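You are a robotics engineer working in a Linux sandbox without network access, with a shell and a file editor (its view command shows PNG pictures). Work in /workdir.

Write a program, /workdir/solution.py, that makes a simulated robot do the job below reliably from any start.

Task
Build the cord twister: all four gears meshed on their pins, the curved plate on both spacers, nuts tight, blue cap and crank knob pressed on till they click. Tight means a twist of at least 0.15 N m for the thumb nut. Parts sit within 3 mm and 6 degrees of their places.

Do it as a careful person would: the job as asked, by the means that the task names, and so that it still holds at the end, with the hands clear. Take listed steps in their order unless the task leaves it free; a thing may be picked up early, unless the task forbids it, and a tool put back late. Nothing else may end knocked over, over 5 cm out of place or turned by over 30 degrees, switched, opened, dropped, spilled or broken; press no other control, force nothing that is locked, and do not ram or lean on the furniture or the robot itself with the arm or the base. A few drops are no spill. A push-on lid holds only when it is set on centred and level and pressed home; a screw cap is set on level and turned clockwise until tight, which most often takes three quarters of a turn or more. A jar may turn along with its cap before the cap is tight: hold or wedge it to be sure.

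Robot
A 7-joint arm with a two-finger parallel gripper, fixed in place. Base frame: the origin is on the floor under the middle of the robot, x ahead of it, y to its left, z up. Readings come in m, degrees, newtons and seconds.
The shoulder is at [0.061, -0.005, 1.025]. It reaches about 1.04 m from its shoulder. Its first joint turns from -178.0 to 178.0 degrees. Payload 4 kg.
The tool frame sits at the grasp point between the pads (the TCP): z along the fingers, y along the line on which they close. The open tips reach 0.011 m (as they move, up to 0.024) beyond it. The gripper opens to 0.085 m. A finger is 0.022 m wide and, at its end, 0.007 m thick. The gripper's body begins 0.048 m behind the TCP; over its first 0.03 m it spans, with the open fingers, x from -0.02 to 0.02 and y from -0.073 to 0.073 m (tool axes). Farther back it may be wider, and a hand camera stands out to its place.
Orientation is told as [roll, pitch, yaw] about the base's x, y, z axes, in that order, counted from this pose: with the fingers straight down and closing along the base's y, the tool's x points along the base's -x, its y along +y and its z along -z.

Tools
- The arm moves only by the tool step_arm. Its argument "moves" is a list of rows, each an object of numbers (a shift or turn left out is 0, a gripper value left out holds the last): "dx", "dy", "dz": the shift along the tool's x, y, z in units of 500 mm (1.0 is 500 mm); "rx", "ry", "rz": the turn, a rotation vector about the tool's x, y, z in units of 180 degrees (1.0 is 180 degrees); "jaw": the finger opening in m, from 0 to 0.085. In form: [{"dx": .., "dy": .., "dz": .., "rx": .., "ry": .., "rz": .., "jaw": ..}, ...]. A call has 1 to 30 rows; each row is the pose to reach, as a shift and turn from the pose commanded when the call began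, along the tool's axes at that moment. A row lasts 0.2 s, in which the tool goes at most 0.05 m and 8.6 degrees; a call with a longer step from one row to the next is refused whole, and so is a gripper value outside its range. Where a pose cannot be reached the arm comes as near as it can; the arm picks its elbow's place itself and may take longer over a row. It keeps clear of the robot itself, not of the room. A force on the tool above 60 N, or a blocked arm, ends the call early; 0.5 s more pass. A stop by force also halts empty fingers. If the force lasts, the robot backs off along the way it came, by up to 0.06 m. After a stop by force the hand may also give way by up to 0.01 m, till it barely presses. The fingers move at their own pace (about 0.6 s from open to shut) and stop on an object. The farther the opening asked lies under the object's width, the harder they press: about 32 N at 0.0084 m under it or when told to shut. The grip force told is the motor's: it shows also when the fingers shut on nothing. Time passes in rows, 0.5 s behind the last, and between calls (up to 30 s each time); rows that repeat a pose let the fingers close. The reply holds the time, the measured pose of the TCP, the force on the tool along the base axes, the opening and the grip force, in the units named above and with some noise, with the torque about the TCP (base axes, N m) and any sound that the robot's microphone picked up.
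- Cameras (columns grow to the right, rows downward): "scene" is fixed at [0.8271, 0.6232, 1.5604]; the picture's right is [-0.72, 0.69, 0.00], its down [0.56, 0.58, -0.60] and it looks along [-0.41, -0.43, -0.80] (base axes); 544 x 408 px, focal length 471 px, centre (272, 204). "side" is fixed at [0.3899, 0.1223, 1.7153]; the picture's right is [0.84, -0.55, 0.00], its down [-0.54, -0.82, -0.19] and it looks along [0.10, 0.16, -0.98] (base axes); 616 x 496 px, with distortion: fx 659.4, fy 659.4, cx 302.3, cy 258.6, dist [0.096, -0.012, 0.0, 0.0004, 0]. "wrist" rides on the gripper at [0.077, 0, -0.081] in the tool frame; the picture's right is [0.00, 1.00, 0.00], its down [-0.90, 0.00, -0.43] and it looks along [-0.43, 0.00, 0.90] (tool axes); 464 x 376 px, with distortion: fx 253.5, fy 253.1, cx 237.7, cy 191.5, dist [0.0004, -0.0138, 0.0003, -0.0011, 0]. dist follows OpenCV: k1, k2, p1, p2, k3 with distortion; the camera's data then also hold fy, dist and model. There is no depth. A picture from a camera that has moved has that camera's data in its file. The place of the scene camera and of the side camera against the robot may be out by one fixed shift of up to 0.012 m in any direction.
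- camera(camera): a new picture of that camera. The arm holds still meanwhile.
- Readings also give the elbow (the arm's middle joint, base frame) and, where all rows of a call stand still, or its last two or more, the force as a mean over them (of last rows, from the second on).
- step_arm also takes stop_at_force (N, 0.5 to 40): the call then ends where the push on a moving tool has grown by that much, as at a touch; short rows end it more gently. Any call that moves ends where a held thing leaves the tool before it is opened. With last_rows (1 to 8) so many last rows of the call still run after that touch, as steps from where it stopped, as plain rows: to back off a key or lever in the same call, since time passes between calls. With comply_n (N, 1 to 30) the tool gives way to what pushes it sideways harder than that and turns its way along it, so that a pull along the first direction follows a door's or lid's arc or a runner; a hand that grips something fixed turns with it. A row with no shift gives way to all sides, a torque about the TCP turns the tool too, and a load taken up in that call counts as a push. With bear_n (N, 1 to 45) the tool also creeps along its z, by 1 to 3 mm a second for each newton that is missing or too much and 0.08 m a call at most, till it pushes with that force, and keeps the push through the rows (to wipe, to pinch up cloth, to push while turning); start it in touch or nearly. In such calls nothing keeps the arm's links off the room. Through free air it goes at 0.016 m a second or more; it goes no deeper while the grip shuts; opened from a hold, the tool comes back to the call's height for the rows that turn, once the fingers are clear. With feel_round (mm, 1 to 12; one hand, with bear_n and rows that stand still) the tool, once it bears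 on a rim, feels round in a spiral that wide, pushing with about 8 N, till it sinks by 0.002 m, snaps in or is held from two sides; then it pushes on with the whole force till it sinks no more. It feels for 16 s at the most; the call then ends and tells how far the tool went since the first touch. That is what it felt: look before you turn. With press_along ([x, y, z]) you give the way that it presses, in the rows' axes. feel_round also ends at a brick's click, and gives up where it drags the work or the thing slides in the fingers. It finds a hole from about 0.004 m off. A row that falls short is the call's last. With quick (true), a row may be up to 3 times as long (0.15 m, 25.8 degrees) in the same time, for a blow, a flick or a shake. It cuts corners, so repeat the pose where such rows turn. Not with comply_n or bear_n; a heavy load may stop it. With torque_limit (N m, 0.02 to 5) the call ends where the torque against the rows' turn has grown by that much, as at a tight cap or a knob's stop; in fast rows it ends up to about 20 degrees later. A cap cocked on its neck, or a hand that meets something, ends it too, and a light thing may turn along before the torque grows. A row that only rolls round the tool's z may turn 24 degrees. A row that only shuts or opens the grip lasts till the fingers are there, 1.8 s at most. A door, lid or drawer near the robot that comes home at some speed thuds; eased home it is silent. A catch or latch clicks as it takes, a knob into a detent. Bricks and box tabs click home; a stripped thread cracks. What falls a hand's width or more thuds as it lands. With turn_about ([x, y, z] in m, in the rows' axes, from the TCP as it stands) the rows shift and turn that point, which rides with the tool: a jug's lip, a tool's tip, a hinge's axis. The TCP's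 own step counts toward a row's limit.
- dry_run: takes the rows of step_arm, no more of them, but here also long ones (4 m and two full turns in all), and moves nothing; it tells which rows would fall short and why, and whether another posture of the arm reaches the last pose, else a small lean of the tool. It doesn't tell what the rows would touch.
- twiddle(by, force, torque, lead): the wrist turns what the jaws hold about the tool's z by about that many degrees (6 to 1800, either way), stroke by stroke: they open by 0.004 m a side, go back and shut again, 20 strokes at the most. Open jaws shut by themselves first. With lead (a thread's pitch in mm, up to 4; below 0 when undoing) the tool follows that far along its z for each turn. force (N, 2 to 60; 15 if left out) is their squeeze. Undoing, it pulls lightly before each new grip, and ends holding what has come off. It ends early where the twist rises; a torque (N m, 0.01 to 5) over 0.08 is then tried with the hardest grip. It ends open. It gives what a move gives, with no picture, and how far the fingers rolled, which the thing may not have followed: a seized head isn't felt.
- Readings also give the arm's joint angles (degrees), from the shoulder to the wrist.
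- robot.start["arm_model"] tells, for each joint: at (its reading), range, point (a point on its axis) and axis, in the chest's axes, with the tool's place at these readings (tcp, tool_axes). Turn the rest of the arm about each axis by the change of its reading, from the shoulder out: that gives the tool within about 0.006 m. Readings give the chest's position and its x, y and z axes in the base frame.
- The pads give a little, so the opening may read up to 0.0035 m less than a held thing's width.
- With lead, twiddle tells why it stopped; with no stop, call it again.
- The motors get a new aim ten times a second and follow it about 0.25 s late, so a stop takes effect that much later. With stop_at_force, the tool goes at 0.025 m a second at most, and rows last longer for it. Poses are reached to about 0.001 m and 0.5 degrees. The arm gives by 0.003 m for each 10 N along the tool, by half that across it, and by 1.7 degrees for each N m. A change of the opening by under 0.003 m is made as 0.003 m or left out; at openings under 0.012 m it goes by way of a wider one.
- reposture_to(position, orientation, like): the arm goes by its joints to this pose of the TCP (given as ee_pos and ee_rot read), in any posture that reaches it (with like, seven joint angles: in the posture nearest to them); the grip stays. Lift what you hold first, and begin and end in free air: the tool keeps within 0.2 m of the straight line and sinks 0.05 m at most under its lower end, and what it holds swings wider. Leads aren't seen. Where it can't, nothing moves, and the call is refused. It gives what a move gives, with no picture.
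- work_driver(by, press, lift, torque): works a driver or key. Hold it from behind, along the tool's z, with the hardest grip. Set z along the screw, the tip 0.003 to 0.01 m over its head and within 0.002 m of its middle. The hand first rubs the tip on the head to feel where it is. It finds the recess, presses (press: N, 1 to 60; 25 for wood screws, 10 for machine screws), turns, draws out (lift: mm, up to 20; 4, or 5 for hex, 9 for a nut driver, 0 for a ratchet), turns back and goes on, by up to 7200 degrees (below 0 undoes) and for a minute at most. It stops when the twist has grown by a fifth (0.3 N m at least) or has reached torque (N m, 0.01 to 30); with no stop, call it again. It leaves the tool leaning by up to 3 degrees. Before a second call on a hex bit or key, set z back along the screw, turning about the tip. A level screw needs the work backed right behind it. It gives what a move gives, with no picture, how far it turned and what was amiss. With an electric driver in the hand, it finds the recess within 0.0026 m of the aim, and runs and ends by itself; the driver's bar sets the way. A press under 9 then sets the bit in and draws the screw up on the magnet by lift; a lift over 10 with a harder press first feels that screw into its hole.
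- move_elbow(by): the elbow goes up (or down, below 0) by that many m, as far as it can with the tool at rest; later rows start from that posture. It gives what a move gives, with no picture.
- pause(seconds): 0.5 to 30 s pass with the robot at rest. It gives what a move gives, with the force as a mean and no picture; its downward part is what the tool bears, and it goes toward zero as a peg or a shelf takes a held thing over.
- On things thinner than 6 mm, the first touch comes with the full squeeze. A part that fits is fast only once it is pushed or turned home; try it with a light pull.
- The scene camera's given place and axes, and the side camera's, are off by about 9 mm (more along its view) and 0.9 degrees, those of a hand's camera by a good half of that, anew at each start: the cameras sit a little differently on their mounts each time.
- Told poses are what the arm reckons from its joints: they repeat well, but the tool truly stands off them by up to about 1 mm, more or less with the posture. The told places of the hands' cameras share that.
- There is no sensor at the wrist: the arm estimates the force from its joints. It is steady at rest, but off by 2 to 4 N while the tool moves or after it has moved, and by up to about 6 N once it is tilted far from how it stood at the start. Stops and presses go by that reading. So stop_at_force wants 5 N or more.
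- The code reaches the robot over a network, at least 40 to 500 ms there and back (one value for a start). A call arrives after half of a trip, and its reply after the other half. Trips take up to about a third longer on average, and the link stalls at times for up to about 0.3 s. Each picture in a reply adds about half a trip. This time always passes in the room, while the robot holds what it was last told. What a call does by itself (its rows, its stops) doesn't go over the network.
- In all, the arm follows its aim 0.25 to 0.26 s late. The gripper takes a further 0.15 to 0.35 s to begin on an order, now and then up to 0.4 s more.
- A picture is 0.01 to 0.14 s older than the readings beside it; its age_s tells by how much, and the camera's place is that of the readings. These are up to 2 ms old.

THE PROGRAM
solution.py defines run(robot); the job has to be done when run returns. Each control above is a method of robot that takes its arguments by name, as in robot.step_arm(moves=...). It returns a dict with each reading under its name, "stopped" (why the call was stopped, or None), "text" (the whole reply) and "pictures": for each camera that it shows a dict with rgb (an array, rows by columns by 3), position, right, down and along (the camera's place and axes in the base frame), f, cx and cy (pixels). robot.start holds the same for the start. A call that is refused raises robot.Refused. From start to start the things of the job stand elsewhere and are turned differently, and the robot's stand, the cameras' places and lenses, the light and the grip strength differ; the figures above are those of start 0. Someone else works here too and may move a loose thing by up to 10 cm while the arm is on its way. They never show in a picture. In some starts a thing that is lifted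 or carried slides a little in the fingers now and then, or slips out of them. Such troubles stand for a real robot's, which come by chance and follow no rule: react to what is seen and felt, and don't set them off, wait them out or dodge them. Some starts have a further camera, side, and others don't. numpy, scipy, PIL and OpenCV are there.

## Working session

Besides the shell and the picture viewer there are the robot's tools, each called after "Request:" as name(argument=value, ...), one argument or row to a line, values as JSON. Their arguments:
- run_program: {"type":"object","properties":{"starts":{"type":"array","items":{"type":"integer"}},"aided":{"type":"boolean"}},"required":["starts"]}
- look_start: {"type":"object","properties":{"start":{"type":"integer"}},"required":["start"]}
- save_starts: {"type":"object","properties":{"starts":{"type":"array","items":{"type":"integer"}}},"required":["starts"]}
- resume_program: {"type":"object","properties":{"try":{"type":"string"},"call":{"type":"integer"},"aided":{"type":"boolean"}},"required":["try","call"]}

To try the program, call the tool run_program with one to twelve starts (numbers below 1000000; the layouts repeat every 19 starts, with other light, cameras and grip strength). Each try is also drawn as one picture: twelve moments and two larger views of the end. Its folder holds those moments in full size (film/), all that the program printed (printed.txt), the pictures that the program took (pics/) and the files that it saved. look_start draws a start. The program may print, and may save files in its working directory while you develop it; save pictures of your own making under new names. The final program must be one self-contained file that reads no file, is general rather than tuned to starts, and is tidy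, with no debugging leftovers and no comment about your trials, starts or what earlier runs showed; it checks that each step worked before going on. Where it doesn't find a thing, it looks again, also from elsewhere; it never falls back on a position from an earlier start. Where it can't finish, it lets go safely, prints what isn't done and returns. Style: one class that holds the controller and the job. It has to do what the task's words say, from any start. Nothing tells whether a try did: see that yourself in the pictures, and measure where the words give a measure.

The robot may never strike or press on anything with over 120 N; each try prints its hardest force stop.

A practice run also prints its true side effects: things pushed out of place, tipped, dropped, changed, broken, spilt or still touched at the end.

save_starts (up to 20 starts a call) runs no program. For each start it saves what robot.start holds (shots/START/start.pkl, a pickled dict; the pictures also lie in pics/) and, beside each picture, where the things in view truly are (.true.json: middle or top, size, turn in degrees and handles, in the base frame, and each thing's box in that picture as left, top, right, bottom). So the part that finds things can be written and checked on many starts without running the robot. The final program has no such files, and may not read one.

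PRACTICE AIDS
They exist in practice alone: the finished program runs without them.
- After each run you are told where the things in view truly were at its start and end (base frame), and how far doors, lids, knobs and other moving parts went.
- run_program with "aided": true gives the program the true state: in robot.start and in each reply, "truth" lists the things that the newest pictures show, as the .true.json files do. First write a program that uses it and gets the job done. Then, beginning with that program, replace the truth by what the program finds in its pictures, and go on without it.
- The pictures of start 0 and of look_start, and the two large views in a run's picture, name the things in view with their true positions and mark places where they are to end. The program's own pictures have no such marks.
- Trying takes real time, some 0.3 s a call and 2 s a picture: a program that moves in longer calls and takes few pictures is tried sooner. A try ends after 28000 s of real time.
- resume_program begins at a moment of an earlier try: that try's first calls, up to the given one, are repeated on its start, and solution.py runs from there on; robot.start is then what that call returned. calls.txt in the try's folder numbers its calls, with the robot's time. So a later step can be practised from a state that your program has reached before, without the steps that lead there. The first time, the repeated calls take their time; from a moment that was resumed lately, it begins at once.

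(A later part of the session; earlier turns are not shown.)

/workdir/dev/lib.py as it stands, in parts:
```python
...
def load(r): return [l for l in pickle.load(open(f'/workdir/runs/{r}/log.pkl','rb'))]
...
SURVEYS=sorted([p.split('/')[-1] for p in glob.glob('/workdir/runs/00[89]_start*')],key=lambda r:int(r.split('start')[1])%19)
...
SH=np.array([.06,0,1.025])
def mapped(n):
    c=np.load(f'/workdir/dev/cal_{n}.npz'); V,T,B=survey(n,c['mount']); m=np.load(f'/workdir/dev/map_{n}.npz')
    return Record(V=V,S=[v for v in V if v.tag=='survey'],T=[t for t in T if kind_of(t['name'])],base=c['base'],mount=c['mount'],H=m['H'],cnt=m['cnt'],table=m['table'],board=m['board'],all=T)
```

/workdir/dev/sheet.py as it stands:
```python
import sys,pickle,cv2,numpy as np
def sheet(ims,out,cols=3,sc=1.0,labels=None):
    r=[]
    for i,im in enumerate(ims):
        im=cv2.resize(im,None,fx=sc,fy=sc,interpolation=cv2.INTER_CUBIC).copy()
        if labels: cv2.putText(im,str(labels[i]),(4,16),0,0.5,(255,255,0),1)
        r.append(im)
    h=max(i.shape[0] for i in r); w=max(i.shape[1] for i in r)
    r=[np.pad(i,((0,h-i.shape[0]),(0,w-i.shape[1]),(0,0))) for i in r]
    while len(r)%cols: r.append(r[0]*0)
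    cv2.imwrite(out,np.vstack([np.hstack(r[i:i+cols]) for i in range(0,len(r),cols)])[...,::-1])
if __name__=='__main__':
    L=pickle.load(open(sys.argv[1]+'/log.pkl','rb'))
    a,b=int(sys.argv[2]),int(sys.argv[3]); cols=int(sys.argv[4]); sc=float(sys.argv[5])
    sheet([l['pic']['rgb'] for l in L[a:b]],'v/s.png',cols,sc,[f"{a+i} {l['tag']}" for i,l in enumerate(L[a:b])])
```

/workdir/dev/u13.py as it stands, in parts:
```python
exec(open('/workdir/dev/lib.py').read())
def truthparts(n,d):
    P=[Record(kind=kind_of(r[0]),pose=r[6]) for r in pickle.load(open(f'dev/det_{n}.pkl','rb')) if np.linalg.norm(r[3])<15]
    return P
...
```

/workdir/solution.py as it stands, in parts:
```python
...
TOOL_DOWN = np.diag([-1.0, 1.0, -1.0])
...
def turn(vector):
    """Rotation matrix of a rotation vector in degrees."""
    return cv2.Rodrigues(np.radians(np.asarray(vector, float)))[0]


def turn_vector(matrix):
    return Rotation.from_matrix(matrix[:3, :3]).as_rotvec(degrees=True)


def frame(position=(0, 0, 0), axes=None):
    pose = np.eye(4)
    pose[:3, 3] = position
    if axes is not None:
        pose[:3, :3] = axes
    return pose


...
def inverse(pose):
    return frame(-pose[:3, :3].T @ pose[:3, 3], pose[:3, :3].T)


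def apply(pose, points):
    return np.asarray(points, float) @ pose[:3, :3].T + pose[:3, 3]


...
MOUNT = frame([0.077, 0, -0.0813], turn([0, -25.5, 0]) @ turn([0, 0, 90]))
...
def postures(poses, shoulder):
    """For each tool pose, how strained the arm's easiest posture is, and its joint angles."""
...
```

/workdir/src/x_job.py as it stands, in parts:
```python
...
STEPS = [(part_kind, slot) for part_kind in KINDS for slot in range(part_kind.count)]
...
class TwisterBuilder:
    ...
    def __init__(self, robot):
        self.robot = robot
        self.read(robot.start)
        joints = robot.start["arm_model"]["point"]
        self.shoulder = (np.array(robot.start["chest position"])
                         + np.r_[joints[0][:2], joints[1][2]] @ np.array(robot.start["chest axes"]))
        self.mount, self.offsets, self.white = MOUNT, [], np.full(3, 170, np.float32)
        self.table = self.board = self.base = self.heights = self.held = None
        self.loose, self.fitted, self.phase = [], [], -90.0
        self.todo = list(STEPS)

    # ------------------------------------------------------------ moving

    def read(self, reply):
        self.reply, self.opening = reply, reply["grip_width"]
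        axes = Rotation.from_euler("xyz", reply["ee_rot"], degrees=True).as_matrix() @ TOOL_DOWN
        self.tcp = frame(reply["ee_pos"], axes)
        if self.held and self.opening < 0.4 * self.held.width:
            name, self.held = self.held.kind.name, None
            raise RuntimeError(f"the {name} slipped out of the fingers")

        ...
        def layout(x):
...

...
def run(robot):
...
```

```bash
        rise = measured - np.where(built > BOARD_HEIGHT + MM, cv2.dilate(built, disc(1)), built)
        outside = (np.abs(apply(inverse(self.board), points)[..., :2]) - BOARD_SIZE / 2).max(-1)
        doubt = np.clip((outside - 0.09) * 8, 0, 0.4)
        self.loose = []
        for part_kind in KINDS:
            wanted = self.wanted(part_kind)
            alike = likeness(colours, self.white, part_kind)
            spots = likely_spots(part_kind, alike, rise, doubt, wanted + 2) if wanted else []
            for merit, spot, rotation in spots:
                seeing = best_views(views, apply(self.table, spot + 0.01 * UP))
                if merit > 0.15 and len(seeing) > 1:
                    part = identify(seeing, part_kind, spot, self.table[:3, :3] @ rotation,
                                    self.table, ground, (11 if part_kind.top > 0.04 else 7) * MM)
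                    part.merit = merit + part.score
                    self.loose.append(part)
        self.loose.sort(key=lambda part: -part.merit)

    def close_views(self, point):
        """Three pictures of a point from near by, which also renew the heights round it."""
        easy, room = heading(point - self.shoulder) + 180, self.room()
        fingers = finger_points(WIDEST) + 20 * MM * UP
        choices = []
        for distance, yaw in product((0.17, 0.21, 0.26), (0, 45, -45, 90, -90)):
            middle = viewpoint(point, distance, easy + yaw, 12, self.shoulder)
            poses = np.array([middle @ frame([0, y * MM, 0]) for y in (-45, 0, 45)])
            choices.append((hand_cost(poses, fingers, room).max() + 10 * distance + abs(yaw) / 200,
                            -distance, poses))
        views = []
        for pose in min(choices, key=lambda choice: choice[:2])[2]:
            if views:
                self.go_freely(pose)
            else:
                self.travel(pose, WIDEST)
            views.append(self.look())
        layers = [stereo_map(a, b, self.table) for a, b in zip(views, views[1:])]
        near = np.linalg.norm((apply(self.table, MAP_GRID) - point)[..., :2], axis=2) < 0.09
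        self.heights = np.where(near, median_map(layers + [self.heights])[0], self.heights)
        return views

    def refit(self, views, base=None, slack=1):
        """Fits the base and the red gear's turn to the views.  Tells whether the base is there."""
        base = self.base if base is None else base
        parts = self.built(base)[1:]
        held = [[Record(kind=self.held.kind, pose=view.hand @ self.held.hold)] if self.held else []
                for view in views]
        bare = [covered(view, parts + extra) for view, extra in zip(views, held)]
        geared = [covered(view, parts[1:] + extra) for view, extra in zip(views, held) if parts]

        def layout(x):
            placed = nudged(base, x)
            gear = placed @ seat_of(RED_GEAR, 0, self.phase + x[6])
            return ([(view, BASE_SOLIDS, inverse(view.pose) @ placed) for view in bare]
                    + [(view, RED_GEAR.solids, inverse(view.pose) @ gear) for view in geared])

        sigma = [1.5 * slack, 1.5 * slack, 0.3, 0.01, 0.01, slack, 5]
        reaches = (12, 10, 8, 6, 5, 3.5, 2.5, 2, 1.5, 1.5)[0 if slack > 1 else 4:]
        values, shares = fit_edges(layout, np.zeros(7), sigma, reaches) if views else (0, [np.nan])
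        self.last_shares = shares
        if np.isnan(shares).all() or np.nanmean(shares) < 0.36:
            return False
        self.base, self.phase = nudged(base, values), self.phase + values[6]
        return True

    # ------------------------------------------------------------ what is where

    def wanted(self, part_kind):
        return part_kind.count - sum(part.kind is part_kind for part in self.fitted)

    def built(self, base=None):
        """The base's pins and the parts on them."""
        base = self.base if base is None else base
        return [Record(kind=PINS, pose=base)] + [
            Record(kind=part.kind, pose=base @ seat_of(part.kind, part.slot, self.phase))
            for part in self.fitted]

    def likely(self, part_kind):
        return [part for part in self.loose if part.kind is part_kind][:self.wanted(part_kind)]

    def ground(self):
        return ground_of(self.table, self.board, self.base)

    def relief(self, without=None):
        """The heights of all that stands on the table, but for one part."""
        parts = self.built() + sum(map(self.likely, KINDS), [])
        others = relief_of(self.table, [part for part in parts if part is not without], self.ground())
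        known = relief_of(self.table, [without] if without else [], others)
        return np.maximum(others, clutter_of(self.heights, known))

    def room(self, without=None):
        return make_room(self.table, self.relief(without), self.shoulder)

    def forget(self, part):
        """Takes a part off the list and off the map."""
        self.loose = [other for other in self.loose if other is not part]
        under = cv2.dilate(relief_of(self.table, [part]), disc(3))
        self.heights = np.where((under > 0) & (self.heights < under + 6 * MM),
                                np.fmin(self.heights, self.ground()), self.heights)

    def note(self, part):
        part.merit = 2.0
        self.loose.insert(0, part)

    # ------------------------------------------------------------ taking and setting down

    def locate(self, part):
        """Looks closely at a part and renews its pose.  Tells whether it is there."""
        middle = apply(part.pose, part.kind.middle)
        views = self.close_views(middle)
        found = identify(views, part.kind, apply(inverse(self.table), middle), part.pose[:3, :3],
                         self.table, self.ground(), 5 * MM)
        self.last_found = found, views
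        if found.score > 0.5:
            part.pose = found.pose
        return found.score > 0.5

    def choose(self, part_kind, slot, direct):
        """Finds a part of this kind that can be taken, and how to move it."""
        for part in [part for part in self.loose if part.kind is part_kind]:
            if not self.locate(part):
                self.loose = [other for other in self.loose if other is not part]
                if part.merit > 1:
                    raise RuntimeError(f"the {part_kind.name} isn't where it was")
                continue
            relief = self.relief(part)
            move = plan_move(part, self.base @ seat_of(part_kind, slot, self.phase),
                             make_room(self.table, relief, self.shoulder),
                             free_spots(self.table, self.board, relief, part_kind), direct)
            if move:
                part.pose = move.start
                return part, move
        raise RuntimeError(f"no {part_kind.name} was found that can be taken")

    def pick(self, part, move):
        part_kind, opening = part.kind, move.width + move.gap
        points, room = self.outline(opening), self.room()
        hover = part.pose @ move.grasp @ frame(-40 * MM * UP)
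        clearance, = headroom(hover[None], points, room.to_map, room.loose)
        self.travel(shifted(hover, max(15 * MM - clearance[0], 12 * MM) * UP), opening)
        view = covered(self.look(), [])
        spinning = 3 if part_kind.teeth or tilt_of(part.pose) > 10 or part_kind is PLATE else 0.01
        pose, score = refine_pose([view], part_kind, part.pose, (2, 2, 0.2, 0.01, 0.01, spinning),
                                  (5, 3.5, 2.5, 2, 1.5, 1.5), part_kind.rough)
        self.last_pre = view, pose, score
        if score < 0.35:
            raise RuntimeError(f"the {part_kind.name} is no longer there")
        goal = pose @ move.grasp
        clearance, = headroom(goal[None], finger_points(move.width, 2), room.to_map, room.tight)
        self.go_freely(shifted(goal, np.clip(5 * MM - clearance[0], 15 * MM, 45 * MM) * UP),
                       stride=15 * MM, settle=1)
        self.go(goal, stride=10 * MM, settle=1, stop_at_force=8)
        if self.miss(goal) > 2.5 * MM:
            raise RuntimeError(f"the fingers met something beside the {part_kind.name}")
        self.set_jaw(0)
        if abs(self.opening - move.width) > 4 * MM:
            self.set_jaw(max(opening, self.opening + 6 * MM))
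            raise RuntimeError(f"the fingers missed the {part_kind.name}")
        along = (inverse(goal) @ self.tcp)[:3, 3] * [1, 0, 1]
        self.held = Record(kind=part_kind, width=move.width,
                           hold=frame(-along) @ inverse(move.grasp))
        self.forget(part)
        self.go(shifted(self.tcp, 15 * MM * UP), stride=5 * MM)

    def check_hold(self, view):
        """Fits the held part to a picture, for it may have slid in the fingers."""
        held = self.held
        pose = view.hand @ held.hold
        pivot = view.hand @ frame((tip_reach(held.width) - 6 * MM) * UP)
        fits = [refine_pose([view], held.kind, pose, (0.5, 0.5, 0.4, 1.5, 1.5, 2),
                            solids=held.kind.rough, pivot=pivot)]
        for x, z, tip in product((0, -3, 3), (0, 4), (0, -10, 10)):
            start = nudged(pivot, [x, 0, z, 0, tip, 0]) @ inverse(pivot) @ pose
            slid, score = refine_pose([view], held.kind, start, (2, 0.5, 2, 1, 6, 1),
                                      (5, 3.5, 2.5, 2, 1.5, 1.5), held.kind.rough, pivot)
            fits.append((slid, score - 0.08))
        pose, score = max(fits, key=lambda fit: fit[1])
        self.last_hold = fits
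        held.hold = inverse(view.hand) @ pose

    def aim(self, place, height=0.0):
        """The tool's pose that has the held part so many millimetres over a place."""
        return shifted(place, height * MM * UP) @ inverse(self.held.hold)

    def gap(self, place):
        """How many millimetres the held part is over a place."""
        return ((self.tcp @ self.held.hold)[2, 3] - place[2, 3]) / MM

    def release(self):
        """Opens the fingers and lifts them off.  Returns the part as it was held last."""
        part, self.held = Record(kind=self.held.kind, pose=self.tcp @ self.held.hold), None
        self.set_jaw(self.opening + RELEASE_GAP + MM)
        return part

    def set_down(self, target):
        self.travel(self.aim(target, 25))
        self.check_hold(self.look())
        self.go_freely(self.aim(target, 8), stride=10 * MM)
        self.go(self.aim(target, -0.5), stride=2 * MM, settle=1, stop_at_force=6)
        self.note(self.release())
        self.go(shifted(self.tcp, 30 * MM * UP), stride=10 * MM)

    def set_aside(self):
        """Puts the held part on a free spot of the felt."""
        self.rise(0.1)
        held, relief = self.held, self.relief()
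        room = make_room(self.table, relief, self.shoulder)
        part = Record(kind=held.kind, pose=self.tcp @ held.hold)
        spots = free_spots(self.table, self.board, relief, held.kind)
        choices = []
        for tilt in held.kind.rests if spots else ():
            targets, costs = resting_targets(part, tilt, spots, room)
            costs = costs + hand_cost(targets @ inverse(held.hold),
                                      finger_points(held.width + RELEASE_GAP), room)
            choices.append((costs.min(), targets[costs.argmin()]))
        cost, target = min(choices, key=lambda choice: choice[0], default=(np.inf, None))
        self.set_down(target if np.isfinite(cost) else held.origin)

    # ------------------------------------------------------------ fitting

    def place_for(self, slot, turned):
        """The held part's seat as it is known now, turned about its own axis."""
        return self.base @ seat_of(self.held.kind, slot, self.phase) @ spin(turned)

    def wiggle(self, radius, push):
        """Presses the held part down lightly while it goes round in a spiral."""
        turns = np.arange(1, 19)
        radii = radius * np.minimum(turns / 10, 1)
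        self.shift(*np.c_[radii * np.cos(0.9 * turns), radii * np.sin(0.9 * turns),
                          np.full(18, -push)], (0, 0, -push))

    def start_on(self, slot, turned):
        """Brings the held part over its pin and a little way onto it.  Returns its seat."""
        part_kind = self.held.kind
        entry = ENTRY[part_kind.name]
        self.travel(self.aim(self.place_for(slot, turned), entry + 9))
        for attempt in range(3):
            view = self.look()
            self.check_hold(view)
            if not (self.refit([view]) or self.refit([view], slack=4)):
                raise RuntimeError("the base isn't where it was")
            place = self.place_for(slot, turned)
            self.go_freely(self.aim(place, entry + 2), stride=10 * MM, settle=1)
            self.go_freely(self.aim(place, entry - 3), settle=1)
            if self.gap(place) > entry - 1.6:
                self.wiggle(1.5 + attempt, 0)
            if self.gap(place) < entry - 1.6:
                return place
            self.go_freely(self.aim(place, entry + 14), stride=10 * MM)
            self.go_freely(self.aim(place, entry + 9 + 3 * attempt))
        raise RuntimeError(f"the {part_kind.name} didn't find its place")

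    def lower(self, place):
        """Slides the held part down its pin, past steps and other gears' teeth."""
        part_kind = self.held.kind
        for twist in (9, -9, 18, 4, -4, 13, -13):
            self.go(self.aim(place, -0.3), stride=4 * MM, settle=1, stop_at_force=6)
            gap = self.gap(place)
            if gap < 1.5:
                return
            if part_kind is HOOK_GEAR and gap > 7:
                self.go_freely(self.aim(place, gap + 1.5))
                self.go_freely(self.aim(place @ spin(twist), gap + 1.5))
                self.go(self.aim(place @ spin(twist), gap - 2.5), settle=1)
                if self.gap(place) < gap - 1.2:
                    place = place @ spin(twist)
            else:
                self.wiggle(1.2, 2)
        raise RuntimeError(f"the {part_kind.name} didn't go down")

    def rest_nut(self, place):
        """Lowers the held nut till the thread bears it."""
        for _ in range(4):
            before = self.gap(place)
            self.shift((0, 0, -1), (0, 0, -1))
            if self.gap(place) > before - 0.4 and before < 7.5:
                break

    def press(self, place, most):
        """Pushes the held part down step by step.  Tells whether it clicked."""
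        self.go(self.aim(place, 2), stride=2 * MM, settle=1, stop_at_force=6)
        rest = self.reply["force"][2]
        for _ in range(14):
            if "snap" in self.reply["text"] or self.reply["force"][2] - rest > most:
                break
            self.shift((0, 0, -1.5), (0, 0, -1.5))
        return "snap" in self.reply["text"]

    def over(self, place, height, opening):
        """The easiest pose with the fingers straight down, their tips so high over a place."""
        easy = heading(place[:3, 3] - self.shoulder) + 180
        poses = np.array([frame(place[:3, 3] + (height + tip_reach(opening)) * UP,
                                tool_axes(easy + yaw)) for yaw in (0, 30, -30, 60, -60, 90, -90)])
        room = self.room()
        return poses[np.argmin(np.minimum(hand_cost(poses, finger_points(opening), room), 9))]

    def press_from_above(self, part_kind, place):
        """Presses a part home with the shut fingers.  Tells whether it clicked."""
        goal = self.over(place, part_kind.top + 12 * MM, 0)
        self.travel(goal, 0)
        self.go(shifted(goal, -26 * MM * UP), stride=2 * MM, stop_at_force=28)
        clicked = "snap" in self.reply["text"]
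        self.go(shifted(goal, 20 * MM * UP), stride=15 * MM)
        return clicked

    def seen_at(self, part_kind, slot, lift=0.0):
        """Looks at a seat.  Returns the part there, with its offset from the seat."""
        views = self.close_views(apply(self.base @ seat_of(part_kind, slot, self.phase),
                                       part_kind.top / 2 * UP))
        self.refit(views)
        place = self.base @ seat_of(part_kind, slot, self.phase)
        others = [part for part in self.built()[1:] if part.kind is not part_kind]
        views = [covered(view, others) for view in views]
        starts = search_poses(views, part_kind, [shifted(place, lift * UP)], (0, 0, 0))
        pose, score = fit_part(views, part_kind, starts[0], (1, 1, 3, 4, 4, 10))
        self.last_seen = views, pose, score
        return Record(kind=part_kind, pose=pose, score=score,
                      offset=(inverse(place) @ pose)[:3, 3] / MM)

    def tighten(self, slot):
        """Runs a nut down its stud till the wrist feels it tight."""
        for _ in range(6):
            nut = self.seen_at(NUT, slot, 3 * MM)
            if nut.score < 0.4 or np.hypot(*nut.offset[:2]) > 3:
                raise RuntimeError("the thumb nut isn't on its stud")
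            place = self.base @ seat_of(NUT, slot, self.phase)
            goal = self.over(place, (np.clip(nut.offset[2], 0, 6.5) + 2.5) * MM, NUT.width)
            self.travel(shifted(goal, 30 * MM * UP), NUT.width + 10 * MM)
            self.refit([self.look()])
            goal = shifted(goal, (self.base @ seat_of(NUT, slot, self.phase) - place)[:3, 3])
            self.go(goal, stride=10 * MM, settle=1, stop_at_force=8)
            if self.miss(goal) > 2.5 * MM:
                raise RuntimeError("the fingers met something beside the thumb nut")
            for _ in range(4):
                self.read(self.robot.twiddle(by=1800, force=15, torque=NUT_TORQUE, lead=1.0))
                tight = "rose to the torque" in self.reply["text"]
                if tight or self.tcp[2, 3] < place[2, 3] + tip_reach(NUT.width) + MM:
                    break
            self.go(shifted(self.tcp, 30 * MM * UP), stride=10 * MM)
            if tight and self.seen_at(NUT, slot).offset[2] < 1.5:
                return
        raise RuntimeError("the thumb nut didn't get tight")

    def fit(self, part_kind, slot, direct=True):
        """Brings one part to its seat, by way of the felt if it has to be taken anew."""
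        for _ in range(5):
            part, move = self.choose(part_kind, slot, direct)
            self.pick(part, move)
            self.held.origin = part.pose
            if move.seated:
                break
            self.set_down(move.target)
            direct = True
        else:
            raise RuntimeError(f"the {part_kind.name} couldn't be set upright")
        turned = heading((inverse(self.place_for(slot, 0)) @ move.target)[:3, 0])
        place = self.start_on(slot, turned)
        clicked = False
        if part_kind is NUT:
            self.rest_nut(place)
        elif part_kind is CAP or part_kind is KNOB:
            clicked = self.press(place, 22)
        else:
            self.lower(place)
        part = self.release()
        self.go(shifted(self.tcp, 30 * MM * UP), stride=10 * MM)
        if part_kind is RED_GEAR:
            self.phase = heading((inverse(self.base) @ part.pose)[:3, 0])
        self.fitted.append(Record(kind=part_kind, slot=slot, clicked=clicked))

    def finish(self, part):
        """Makes a part fast that is on its pin, and checks that it sits."""
        if part.kind is NUT:
            self.tighten(part.slot)
            return
        seen = self.seen_at(part.kind, part.slot)
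        if (part.kind is CAP or part.kind is KNOB) and not part.clicked and seen.score > 0.4:
            part.clicked = self.press_from_above(part.kind, self.base @ seat_of(
                part.kind, part.slot, self.phase))
            seen = self.seen_at(part.kind, part.slot)
        if seen.score < 0.4 or np.linalg.norm(seen.offset) > 3:
            self.fitted.pop()
            raise RuntimeError(f"the {part.kind.name} doesn't sit on its place")

    def do_step(self, part_kind, slot):
        for attempt in range(ATTEMPTS):
            try:
                if attempt:
                    self.recover(attempt)
                if self.wanted(part_kind) == part_kind.count - slot:
                    self.fit(part_kind, slot)
                self.finish(self.fitted[-1])
                return
            except (RuntimeError, self.robot.Refused) as trouble:
                print(f"{part_kind.name}: {trouble}")
        raise RuntimeError(f"the {part_kind.name} couldn't be fitted")

    def recover(self, attempt):
        if self.held:
            self.set_aside()
        self.rise(0.1)
        self.survey(attempt - 1)

    def withdraw(self):
        """Sets down what is held and takes the hand clear."""
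        if self.heights is not None:
            try:
                if self.held:
                    self.set_aside()
            except (RuntimeError, self.robot.Refused) as trouble:
                print(trouble)
            self.rise(0.16)

    def build(self):
        try:
            self.find_the_work()
            while self.todo:
                self.do_step(*self.todo[0])
                self.todo.pop(0)
            print("The cord twister is built.")
        except (RuntimeError, self.robot.Refused) as trouble:
            names = ", ".join(part_kind.name for part_kind, _ in self.todo)
            print(f"Not done, as {trouble}. Still to be fitted: {names}.")
        self.withdraw()


def run(robot):
    TwisterBuilder(robot).build()
E
python3 - <<'E'
import re
p='/workdir/src/j_plan.py'; s=open(p).read()
s=s.replace('''def free_spots(table, board, relief, radius):
    """Points on the felt with room round them, and their costs."""
''','''def free_spots(table, board, relief, part_kind):
    """Points on the felt with room round them for a part, and their costs."""
    radius = part_kind.top / 2 if part_kind is KNOB else part_kind.radius
''')
open(p,'w').write(s)
p='/workdir/dev/u13.py'; s=open(p).read()
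s=s.replace("K.top/2 if K is KNOB else K.radius)","K)"); open(p,'w').write(s)
E
cat > dev/wrap.py <<'E'


# ---- dev wrapper
import os,pickle,time,traceback,sys
class Dev(TwisterBuilder):
    def __init__(s,robot):
        s.out=open('log.txt','w'); s.t0=time.time(); s.n=0; s.truth=None; s.pics=[]; s.calls=0; s.step='survey'
        np.set_printoptions(precision=1,suppress=True,linewidth=200)
        for name in ('step_arm','camera','twiddle','reposture_to','pause'):
            def counted(f=getattr(robot,name),**k):
                r=f(**k); s.calls+=1; return r
            setattr(s,'_'+name,counted)
        s.start_=robot.start
        proxy=Record(start=robot.start,Refused=robot.Refused,**{n:getattr(s,'_'+n) for n in ('step_arm','camera','twiddle','reposture_to','pause')})
        cam=proxy.camera
        def camera(**k):
            o=cam(**k); s.truth=o.get('truth'); s.pic=o['pictures'][k['camera']]; return o
        proxy.camera=camera
        super().__init__(proxy)
    def say(s,*a):
        print('c%d t%.0f'%(s.calls,s.reply['t']),*[('%.2f'%x if isinstance(x,(float,np.floating)) else x) for x in a],file=s.out,flush=True)
    def read(s,o):
        if hasattr(s,'reply'):
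            who='<'.join(f.name for f in traceback.extract_stack()[-2:-8:-1] if f.name not in('follow','go','go_freely','shift','read','w'))[:40]
            ex=' / '.join(l[:70] for l in o['text'].split('\n') if l.split(':')[0] not in ('t','ee_pos','ee_rot','force','ft_torque','grip_width','gripper_force','joint angles','elbow','chest position','chest axes','mean force') and not l.startswith('joints allow'))
            s.reply=o; s.say('   .',who,'z%.1f'%(o['ee_pos'][2]*1000-781),'F',o['force'],'w%.1f'%(o['grip_width']*1000),'q',[int(q) for q in o['joint angles']],ex)
        super().read(o)
    def look(s):
        v=super().look(); who=traceback.extract_stack()[-2].name
        s.pics.append(dict(tag=who,step=s.step,call=s.calls,pic=s.pic,tcp=s.tcp,w=s.opening,truth=s.truth,mount=s.mount,hand=v.hand,base=s.base,white=s.white,phase=s.phase,fitted=[(p.kind.name,p.slot) for p in s.fitted],held=s.held and (s.held.kind.name,s.held.hold.copy(),s.held.width)))
        v.index=len(s.pics)-1; return v
    def err(s,K,pose):
        T=[t for t in s.truth or [] if 'centre' in t and (t['name']==K.name or K is PLATE and 'plate' in t['name'])]
        if not T: return ''
        c=apply(pose,[0,.0254,.003] if K is PLATE else [0,0,K.top/2]); t=min(T,key=lambda t:np.linalg.norm(c-t['centre']))
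        return 'err %s tilt %.0f/%s'%((c-t['centre'])*1000,tilt_of(pose),t.get('tilt'))+(' yaw %.1f'%wrap(heading(pose[:3,0])-t['yaw'],360/K.teeth if K is HOOK_GEAR else 360) if K in(PLATE,RED_GEAR,HOOK_GEAR) else '')
    def calibrate(s,views,base):
        r=super().calibrate(views,base); dm=inverse(MOUNT)@s.mount; s.say('CAL',r,dm[:3,3]*1000,turn_vector(dm),s.base is not None and s.base[:3,3]*1000); return r
    def take_stock(s,views):
        super().take_stock(views); s.say('STOCK',' '.join('%s:%02d/%02d@%d,%d'%(p.kind.name[-4:],(p.merit-p.score)*100,p.score*100,*p.pose[:2,3]*1000) for p in s.loose))
    def locate(s,part):
        r=super().locate(part); f,V=s.last_found; s.pics[-1]['found']=(f.kind.name,f.pose); s.say('LOCATE p%d'%V[1].index,f.kind.name,f.score,'merit',part.merit,s.err(f.kind,f.pose)); return r
    def pick(s,part,m):
        f=lambda P:'%d/%d'%(lean_of(P)*np.sign(P[2,0]+1e-9),wrap(attitude(P,s.shoulder)[2]-heading(P[:3,3]-s.shoulder)-180))
        s.say('PLAN',m.cost,f(part.pose@m.grasp),'>',f(m.target@m.grasp),'gap',m.gap*1000,'seat' if m.seated else 'stage t%d'%tilt_of(m.target)); p0=part.pose; s.last_pre=None
        try: super().pick(part,m)
        finally:
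            if s.last_pre:
                v,p,sc=s.last_pre; s.pics[v.index]['found']=(part.kind.name,p); s.say('PICK p%d'%v.index,sc,'moved',(p[:3,3]-p0[:3,3])*1000,s.err(part.kind,p),'w %.1f'%(s.opening*1000))
    def check_hold(s,v):
        h=s.held.hold; super().check_hold(v); F=s.last_hold; k=int(np.argmax([f[1] for f in F])); n=s.held.hold; m=s.held.kind.middle
        s.pics[v.index]['found']=(s.held.kind.name,v.hand@n)
        s.say('HOLD p%d'%v.index,F[0][1],'slid %.2f'%max(f[1] for f in F[1:]),'SLID' if k else '',(apply(n,m)-apply(h,m))*1000,turn_vector(n@inverse(h)),s.err(s.held.kind,v.hand@n))
    def refit(s,views,base=None,slack=1):
        b,p=s.base,s.phase; r=super().refit(views,base,slack); d=inverse(b)@s.base
        s.say('REFIT',r,np.round(np.array(s.last_shares)*100),d[:3,3]*1000,'yaw %.1f phase %.1f'%(turn_vector(d)[2],s.phase-p)); return r
    def gap(s,place):
        g=super().gap(place); s.say('     gap %.1f'%g,apply(inverse(place),(s.tcp@s.held.hold)[:3,3])[:2]*1000); return g
    def seen_at(s,K,slot,lift=0.):
        r=super().seen_at(K,slot,lift); s.pics[-1]['found']=(K.name,r.pose); s.say('SEEN p%d'%(len(s.pics)-1),K.name,r.score,r.offset,s.err(K,r.pose)); return r
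    def do_step(s,K,slot):
        s.step='%s%d'%(K.name[-4:],slot); s.say('==== STEP',K.name,slot,'real %.0f'%(time.time()-s.t0))
        st={k:getattr(s,k) for k in('mount','offsets','white','table','board','base','heights','phase')}
        st['loose']=[{**vars(p),'kind':p.kind.name} for p in s.loose]; st['fitted']=[{**vars(p),'kind':p.kind.name} for p in s.fitted]; st['todo']=len(s.todo); st['calls']=s.calls
        pickle.dump(st,open('state_%d.pkl'%(len(STEPS)-len(s.todo)),'wb')); super().do_step(K,slot)
    def recover(s,attempt):
        s.say('#### RECOVER',attempt); super().recover(attempt)
    def tighten(s,slot):
        if not SKIP_TWIDDLE: super().tighten(slot)
    def find_the_work(s):
        if s.start_['t']<1: return super().find_the_work()
        for f in RESUME:
            st=pickle.load(open(f,'rb'))
            if f.split('/')[-2].split('start')[-1]==os.getcwd().split('start')[-1].split('_')[0]: break
        K={k.name:k for k in KINDS}; s.calls=st.pop('calls'); s.todo=STEPS[len(STEPS)-st.pop('todo'):]
        for k,v in st.items(): setattr(s,k,[Record(**{**p,'kind':K[p['kind']]}) for p in v] if k in('loose','fitted') else v)
def run(robot):
    d=Dev(robot)
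    try: d.build()
    except Exception: print(traceback.format_exc()[-900:])
    finally:
        d.say('END real %.0f'%(time.time()-d.t0)); pickle.dump(d.pics,open('log.pkl','wb'))
E
cat > dev/mk.sh <<'E'
#!/bin/bash
# mk.sh final | mk.sh SKIP [resume files]
cd /workdir
cat src/*.py > solution.py
if [ "$1" != final ]; then cat dev/wrap.py >> solution.py; echo "SKIP_TWIDDLE=$1" >> solution.py; shift; python3 -c "import sys;print('RESUME=',['/workdir/runs/'+a for a in sys.argv[1:]])" "$@" >> solution.py; fi
python3 -m py_compile solution.py && wc -l solution.py; python3 -m pyflakes solution.py 2>/dev/null | head
E
chmod +x dev/mk.sh; dev/mk.sh 1
```

```text
2019 solution.py
```

Request:
run_program(
  starts=[12,3],
  aided=true,
)

```text
start 12: the program crashed; ended at 0 s after 0 calls; force stops 0; side effects: none; picture: runs/010_start12/film.png
truly, at the start (base frame, m): twister base middle [0.529, 0.31, 0.788], turned -45.0 degrees; big red gear middle [0.446, 0.433, 0.773], turned 135.0 degrees; white hook gear middle [0.676, 0.301, 0.782], turned -122.0 degrees; white hook gear middle [0.396, 0.343, 0.782], turned -25.0 degrees; white hook gear middle [0.744, 0.104, 0.773], turned 51.0 degrees; black spacer middle [0.564, 0.095, 0.757], turned 117.0 degrees; black spacer middle [0.57, 0.192, 0.766], turned -169.0 degrees; curved keeper plate middle [0.687, 0.186, 0.77], turned -135.0 degrees; thumb nut middle [0.598, 0.062, 0.757], turned -140.0 degrees; thumb nut middle [0.477, 0.182, 0.757], turned 171.0 degrees; blue hub cap middle [0.288, 0.492, 0.757], turned -53.0 degrees; crank knob middle [0.342, 0.366, 0.767], turned 129.0 degrees; grey felt board middle [0.524, 0.305, 0.76], turned -45.0 degrees; counter key middle [0.578,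 0.482, 0.807], slid to -0.0 (shut 0.0, open 0.005); number wheel middle [0.56, 0.495, 0.777], turned to -0.0 degrees (shut 0.0, open 360.0); row counter middle [0.566, 0.495, 0.775], turned -45.0 degrees
truly, at the end (base frame, m): twister base middle [0.529, 0.31, 0.788], turned -45.0 degrees; big red gear middle [0.446, 0.433, 0.773], turned 135.0 degrees; white hook gear middle [0.676, 0.301, 0.782], turned -122.0 degrees; white hook gear middle [0.396, 0.343, 0.782], turned -25.0 degrees; white hook gear middle [0.744, 0.104, 0.773], turned 51.0 degrees; black spacer middle [0.564, 0.095, 0.757], turned 117.0 degrees; black spacer middle [0.57, 0.192, 0.766], turned -169.0 degrees; curved keeper plate middle [0.687, 0.186, 0.77], turned -135.0 degrees; thumb nut middle [0.598, 0.062, 0.757], turned -140.0 degrees; thumb nut middle [0.477, 0.182, 0.757], turned 171.0 degrees; blue hub cap middle [0.288, 0.492, 0.757], turned -53.0 degrees; crank knob middle [0.342, 0.366, 0.767], turned 129.0 degrees; grey felt board middle [0.524, 0.305, 0.76], turned -45.0 degrees; counter key middle [0.578, 0.482, 0.807], slid to -0.0 (shut 0.0, open 0.005); number wheel middle [0.56, 0.495, 0.777], turned to -0.0 degrees (shut 0.0, open 360.0); row counter middle [0.566, 0.495, 0.775], turned -45.0 degrees
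truly, parts that move: counter key slides from 0 (shut) to 5 (open) mm: -0 at the start, -0 to -0 on the way, -0 at the end; number wheel turns from 0 (shut) to 360 (open) degrees: -0 at the start, -0 to -0 on the way, -0 at the end
Traceback (most recent call last):
  File "solution.py", line 2013, in run
    d=Dev(robot)
  File "solution.py", line 1954, in __init__
    super().__init__(proxy)
    ~~~~~~~~~~~~~~~~^^^^^^^
  File "solution.py", line 1290, in __init__
    self.read(robot.start)
    ~~~~~~~~~^^^^^^^^^^^^^
  File "solution.py", line 1962, in read
    super().read(o)
    ~~~~~~~~~~~~^^^
  File "solution.py", line 1305, in read
    if self.held and self.opening < 0.4 * self.held.width:
       ^^^^^^^^^
AttributeError: 'Dev' object has no attribute 'held'

start 3: the program crashed; ended at 0 s after 0 calls; force stops 0; side effects: none; picture: runs/010_start3/film.png
truly, at the start (base frame, m): twister base middle [0.601, 0.303, 0.788], turned -44.0 degrees; big red gear middle [0.482, 0.562, 0.77], turned -162.0 degrees; white hook gear middle [0.504, 0.245, 0.782], turned -73.0 degrees; white hook gear middle [0.684, 0.21, 0.782], turned -44.0 degrees; white hook gear middle [0.593, 0.172, 0.782], turned 98.0 degrees; black spacer middle [0.712, 0.323, 0.766], turned 162.0 degrees; black spacer middle [0.438, 0.464, 0.766], turned -49.0 degrees; curved keeper plate middle [0.76, 0.179, 0.77], turned -134.0 degrees; thumb nut middle [0.671, 0.362, 0.766], turned -120.0 degrees; thumb nut middle [0.667, 0.093, 0.766], turned -30.0 degrees; blue hub cap middle [0.617, 0.411, 0.766], turned -166.0 degrees; crank knob middle [0.372, 0.488, 0.758], turned -67.0 degrees
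truly, at the end (base frame, m): twister base middle [0.601, 0.303, 0.788], turned -44.0 degrees; big red gear middle [0.482, 0.562, 0.77], turned -162.0 degrees; white hook gear middle [0.504, 0.245, 0.782], turned -73.0 degrees; white hook gear middle [0.684, 0.21, 0.782], turned -44.0 degrees; white hook gear middle [0.593, 0.172, 0.782], turned 98.0 degrees; black spacer middle [0.712, 0.323, 0.766], turned 162.0 degrees; black spacer middle [0.438, 0.464, 0.766], turned -49.0 degrees; curved keeper plate middle [0.76, 0.179, 0.77], turned -134.0 degrees; thumb nut middle [0.671, 0.362, 0.766], turned -120.0 degrees; thumb nut middle [0.667, 0.093, 0.766], turned -30.0 degrees; blue hub cap middle [0.617, 0.411, 0.766], turned -166.0 degrees; crank knob middle [0.372, 0.488, 0.758], turned -67.0 degrees
Traceback (most recent call last):
  File "solution.py", line 2013, in run
    d=Dev(robot)
  File "solution.py", line 1954, in __init__
    super().__init__(proxy)
    ~~~~~~~~~~~~~~~~^^^^^^^
  File "solution.py", line 1290, in __init__
    self.read(robot.start)
    ~~~~~~~~~^^^^^^^^^^^^^
  File "solution.py", line 1962, in read
    super().read(o)
    ~~~~~~~~~~~~^^^
  File "solution.py", line 1305, in read
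    if self.held and self.opening < 0.4 * self.held.width:
       ^^^^^^^^^
AttributeError: 'Dev' object has no attribute 'held'
```

```bash
cd /workdir; export OMP_NUM_THREADS=1; python3 - <<'E'
p='/workdir/src/x_job.py'; s=open(p).read()
s=s.replace('''        self.robot = robot
        self.read(robot.start)
''','''        self.robot = robot
''').replace('''        self.todo = list(STEPS)

''','''        self.todo = list(STEPS)
        self.read(robot.start)

''')
open(p,'w').write(s)
E
cat > dev/fake.py <<'E'
import sys,os,pickle
os.chdir('/workdir'); exec(open('dev/lib.py').read())
n=int(sys.argv[1]); FAULT=float(sys.argv[2]) if len(sys.argv)>2 else 0; d=mapped(n); L=load(SURVEYS[n]); rng=np.random.default_rng(n)
PARTS=[(r[0],r[6]) for r in pickle.load(open(f'dev/det_{n}.pkl','rb')) if np.linalg.norm(r[3])<15]
START=pickle.load(open(f'shots/{n}/start.pkl','rb')); START['pictures']={k:v for k,v in START['pictures'].items()}
exec(compile(open('solution.py').read(),'solution.py','exec')); os.makedirs('/tmp/f_start%d'%n,exist_ok=True); os.chdir('/tmp/f_start%d'%n)
class Fake:
    class Refused(Exception): pass
    def __init__(s):
        s.start=START; s.T=frame(START['ee_pos'],Rotation.from_euler('xyz',START['ee_rot'],degrees=True).as_matrix()@TOOL_DOWN); s.w=.085; s.t=0
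    def rep(s,text='',stopped=None):
        s.t+=.7
        return dict(t=s.t,ee_pos=s.T[:3,3].tolist(),ee_rot=Rotation.from_matrix(s.T[:3,:3]@TOOL_DOWN).as_euler('xyz',degrees=True).tolist(),force=[0,0,0],grip_width=s.w,text=text,stopped=stopped,**{'joint angles':postures(s.T[None],SH)[1][0].tolist()})
    def step_arm(s,moves,**k):
        assert 0<len(moves)<=30; T0=s.T; import json; json.dumps([moves,k])
        for m in moves:
            P=T0@frame([m[a]*.5 for a in('dx','dy','dz')],turn([m[a]*180 for a in('rx','ry','rz')])); e=inverse(s.T)@P
            assert np.linalg.norm(e[:3,3])<=.05 and np.linalg.norm(turn_vector(e))<=8.6,e
            s.T=P; s.t+=.2
            if 'jaw' in m:
                s.w=m['jaw']; f=sys._getframe()
                while f and f.f_code.co_name!='pick': f=f.f_back
                if s.w==0 and f: s.w=f.f_locals['move'].width
        return s.rep('heard: snap' if rng.random()<.03 else '','bump' if rng.random()<FAULT else None)
    def reposture_to(s,position,orientation,like):
        s.T=frame(position,Rotation.from_euler('xyz',orientation,degrees=True).as_matrix()@TOOL_DOWN); s.t+=4; return s.rep()
    def twiddle(s,**k): s.w=.038; return s.rep('stopped: the twist at the wrist rose to the torque asked for' if rng.random()<.4 else '')
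    def pause(s,**k): return s.rep()
    def camera(s,camera):
        C=s.T@MOUNT; p=dict(L[3]['pic']); p.update(position=C[:3,3],right=C[:3,0],down=C[:3,1],along=C[:3,2]); return dict(pictures={camera:p})
spot_board=lambda v,sh:(d.table.copy(),.9); stereo_points=lambda *a:np.zeros((2000,3)); table_level=lambda p:d.table[2,3]
stereo_map=lambda a,b,t:d.H if sys._getframe(2).f_code.co_name!='close_views' and sys._getframe(1).f_code.co_name!='close_views' else d.H*np.nan
calibrate=lambda *a:(MOUNT,d.base,.6); find_board=lambda *a:d.board
_fe=fit_edges
def fit_edges(layout,values,sigma,reaches=(),prior=None):
    _fe(layout,values,sigma,(2,)); return np.array(values,float),np.full(len(layout(np.array(values,float))),.7)
refine_pose=lambda views,k,pose,*a,**kw:(pose,.7)
fit_part=lambda views,k,pose,*a,**kw:(pose,.7)
def likely_spots(K,alike,rise,doubt,count):
    return [(.6,apply(inverse(d.table)@p,K.middle)*[1,1,0],np.eye(3)) for nm,p in PARTS if nm==K.name][-(count-2):]
def identify(views,K,spot,rot,table,ground,slack):
    f=sys._getframe(1)
    if f.f_code.co_name=='locate': return Record(kind=K,pose=f.f_locals['part'].pose,score=.8)
    return Record(kind=K,pose=min((p for nm,p in PARTS if nm==K.name),key=lambda p:np.linalg.norm(apply(p,K.middle)-apply(table,spot))),score=.8)
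t=time.time(); run(Fake()); print('real',time.time()-t)
E
dev/mk.sh 0; python3 dev/fake.py 12; grep -v '   \.' /tmp/f_start12/log.txt | tail -3
```

```text
2019 solution.py
The cord twister is built.
real 15.761078119277954
c459 t454 REFIT True [70. 70. 70. 70. 70. 70.] [0. 0. 0.] yaw 0.0 phase 0.0
c459 t454 SEEN p122 crank knob 0.70 [0. 0. 0.] 
c460 t455 END real 16
```

```bash
cd /workdir; export OMP_NUM_THREADS=1; (python3 dev/fake.py 5 0.02; grep -E 'PLAN' /tmp/f_start5/log.txt | head -30) | cut -c1-200 & python3 dev/fake.py 1 0.0 | cut -c1-200; wait; grep -c reposture /tmp/f_start1/log.txt
```

```text
Not done, as the hand was stopped on its way. Still to be fitted: big red gear, white hook gear, white hook gear, white hook gear, black spacer, black spacer, curved plate, thumb nut, thumb nut, blue 
real 0.5571656227111816
The cord twister is built.
real 17.963841676712036
1
```

```bash
cd /workdir; export OMP_NUM_THREADS=1; sed -i "s/'bump' if rng.random()<FAULT else None/'bump' if rng.random()<FAULT and s.t>60 else None/" dev/fake.py; python3 dev/fake.py 5 0.03 | cut -c1-150 | tail -8; dev/mk.sh 1
```

```text
blue hub cap: the hand was stopped on its way
blue hub cap: the blue hub cap couldn't be set upright
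blue hub cap: the hand was stopped on its way
blue hub cap: the hand was stopped on its way
blue hub cap: the hand was stopped on its way
blue hub cap: the hand was stopped on its way
Not done, as the blue hub cap couldn't be fitted. Still to be fitted: blue hub cap, crank knob.
real 44.74878931045532
2019 solution.py
```

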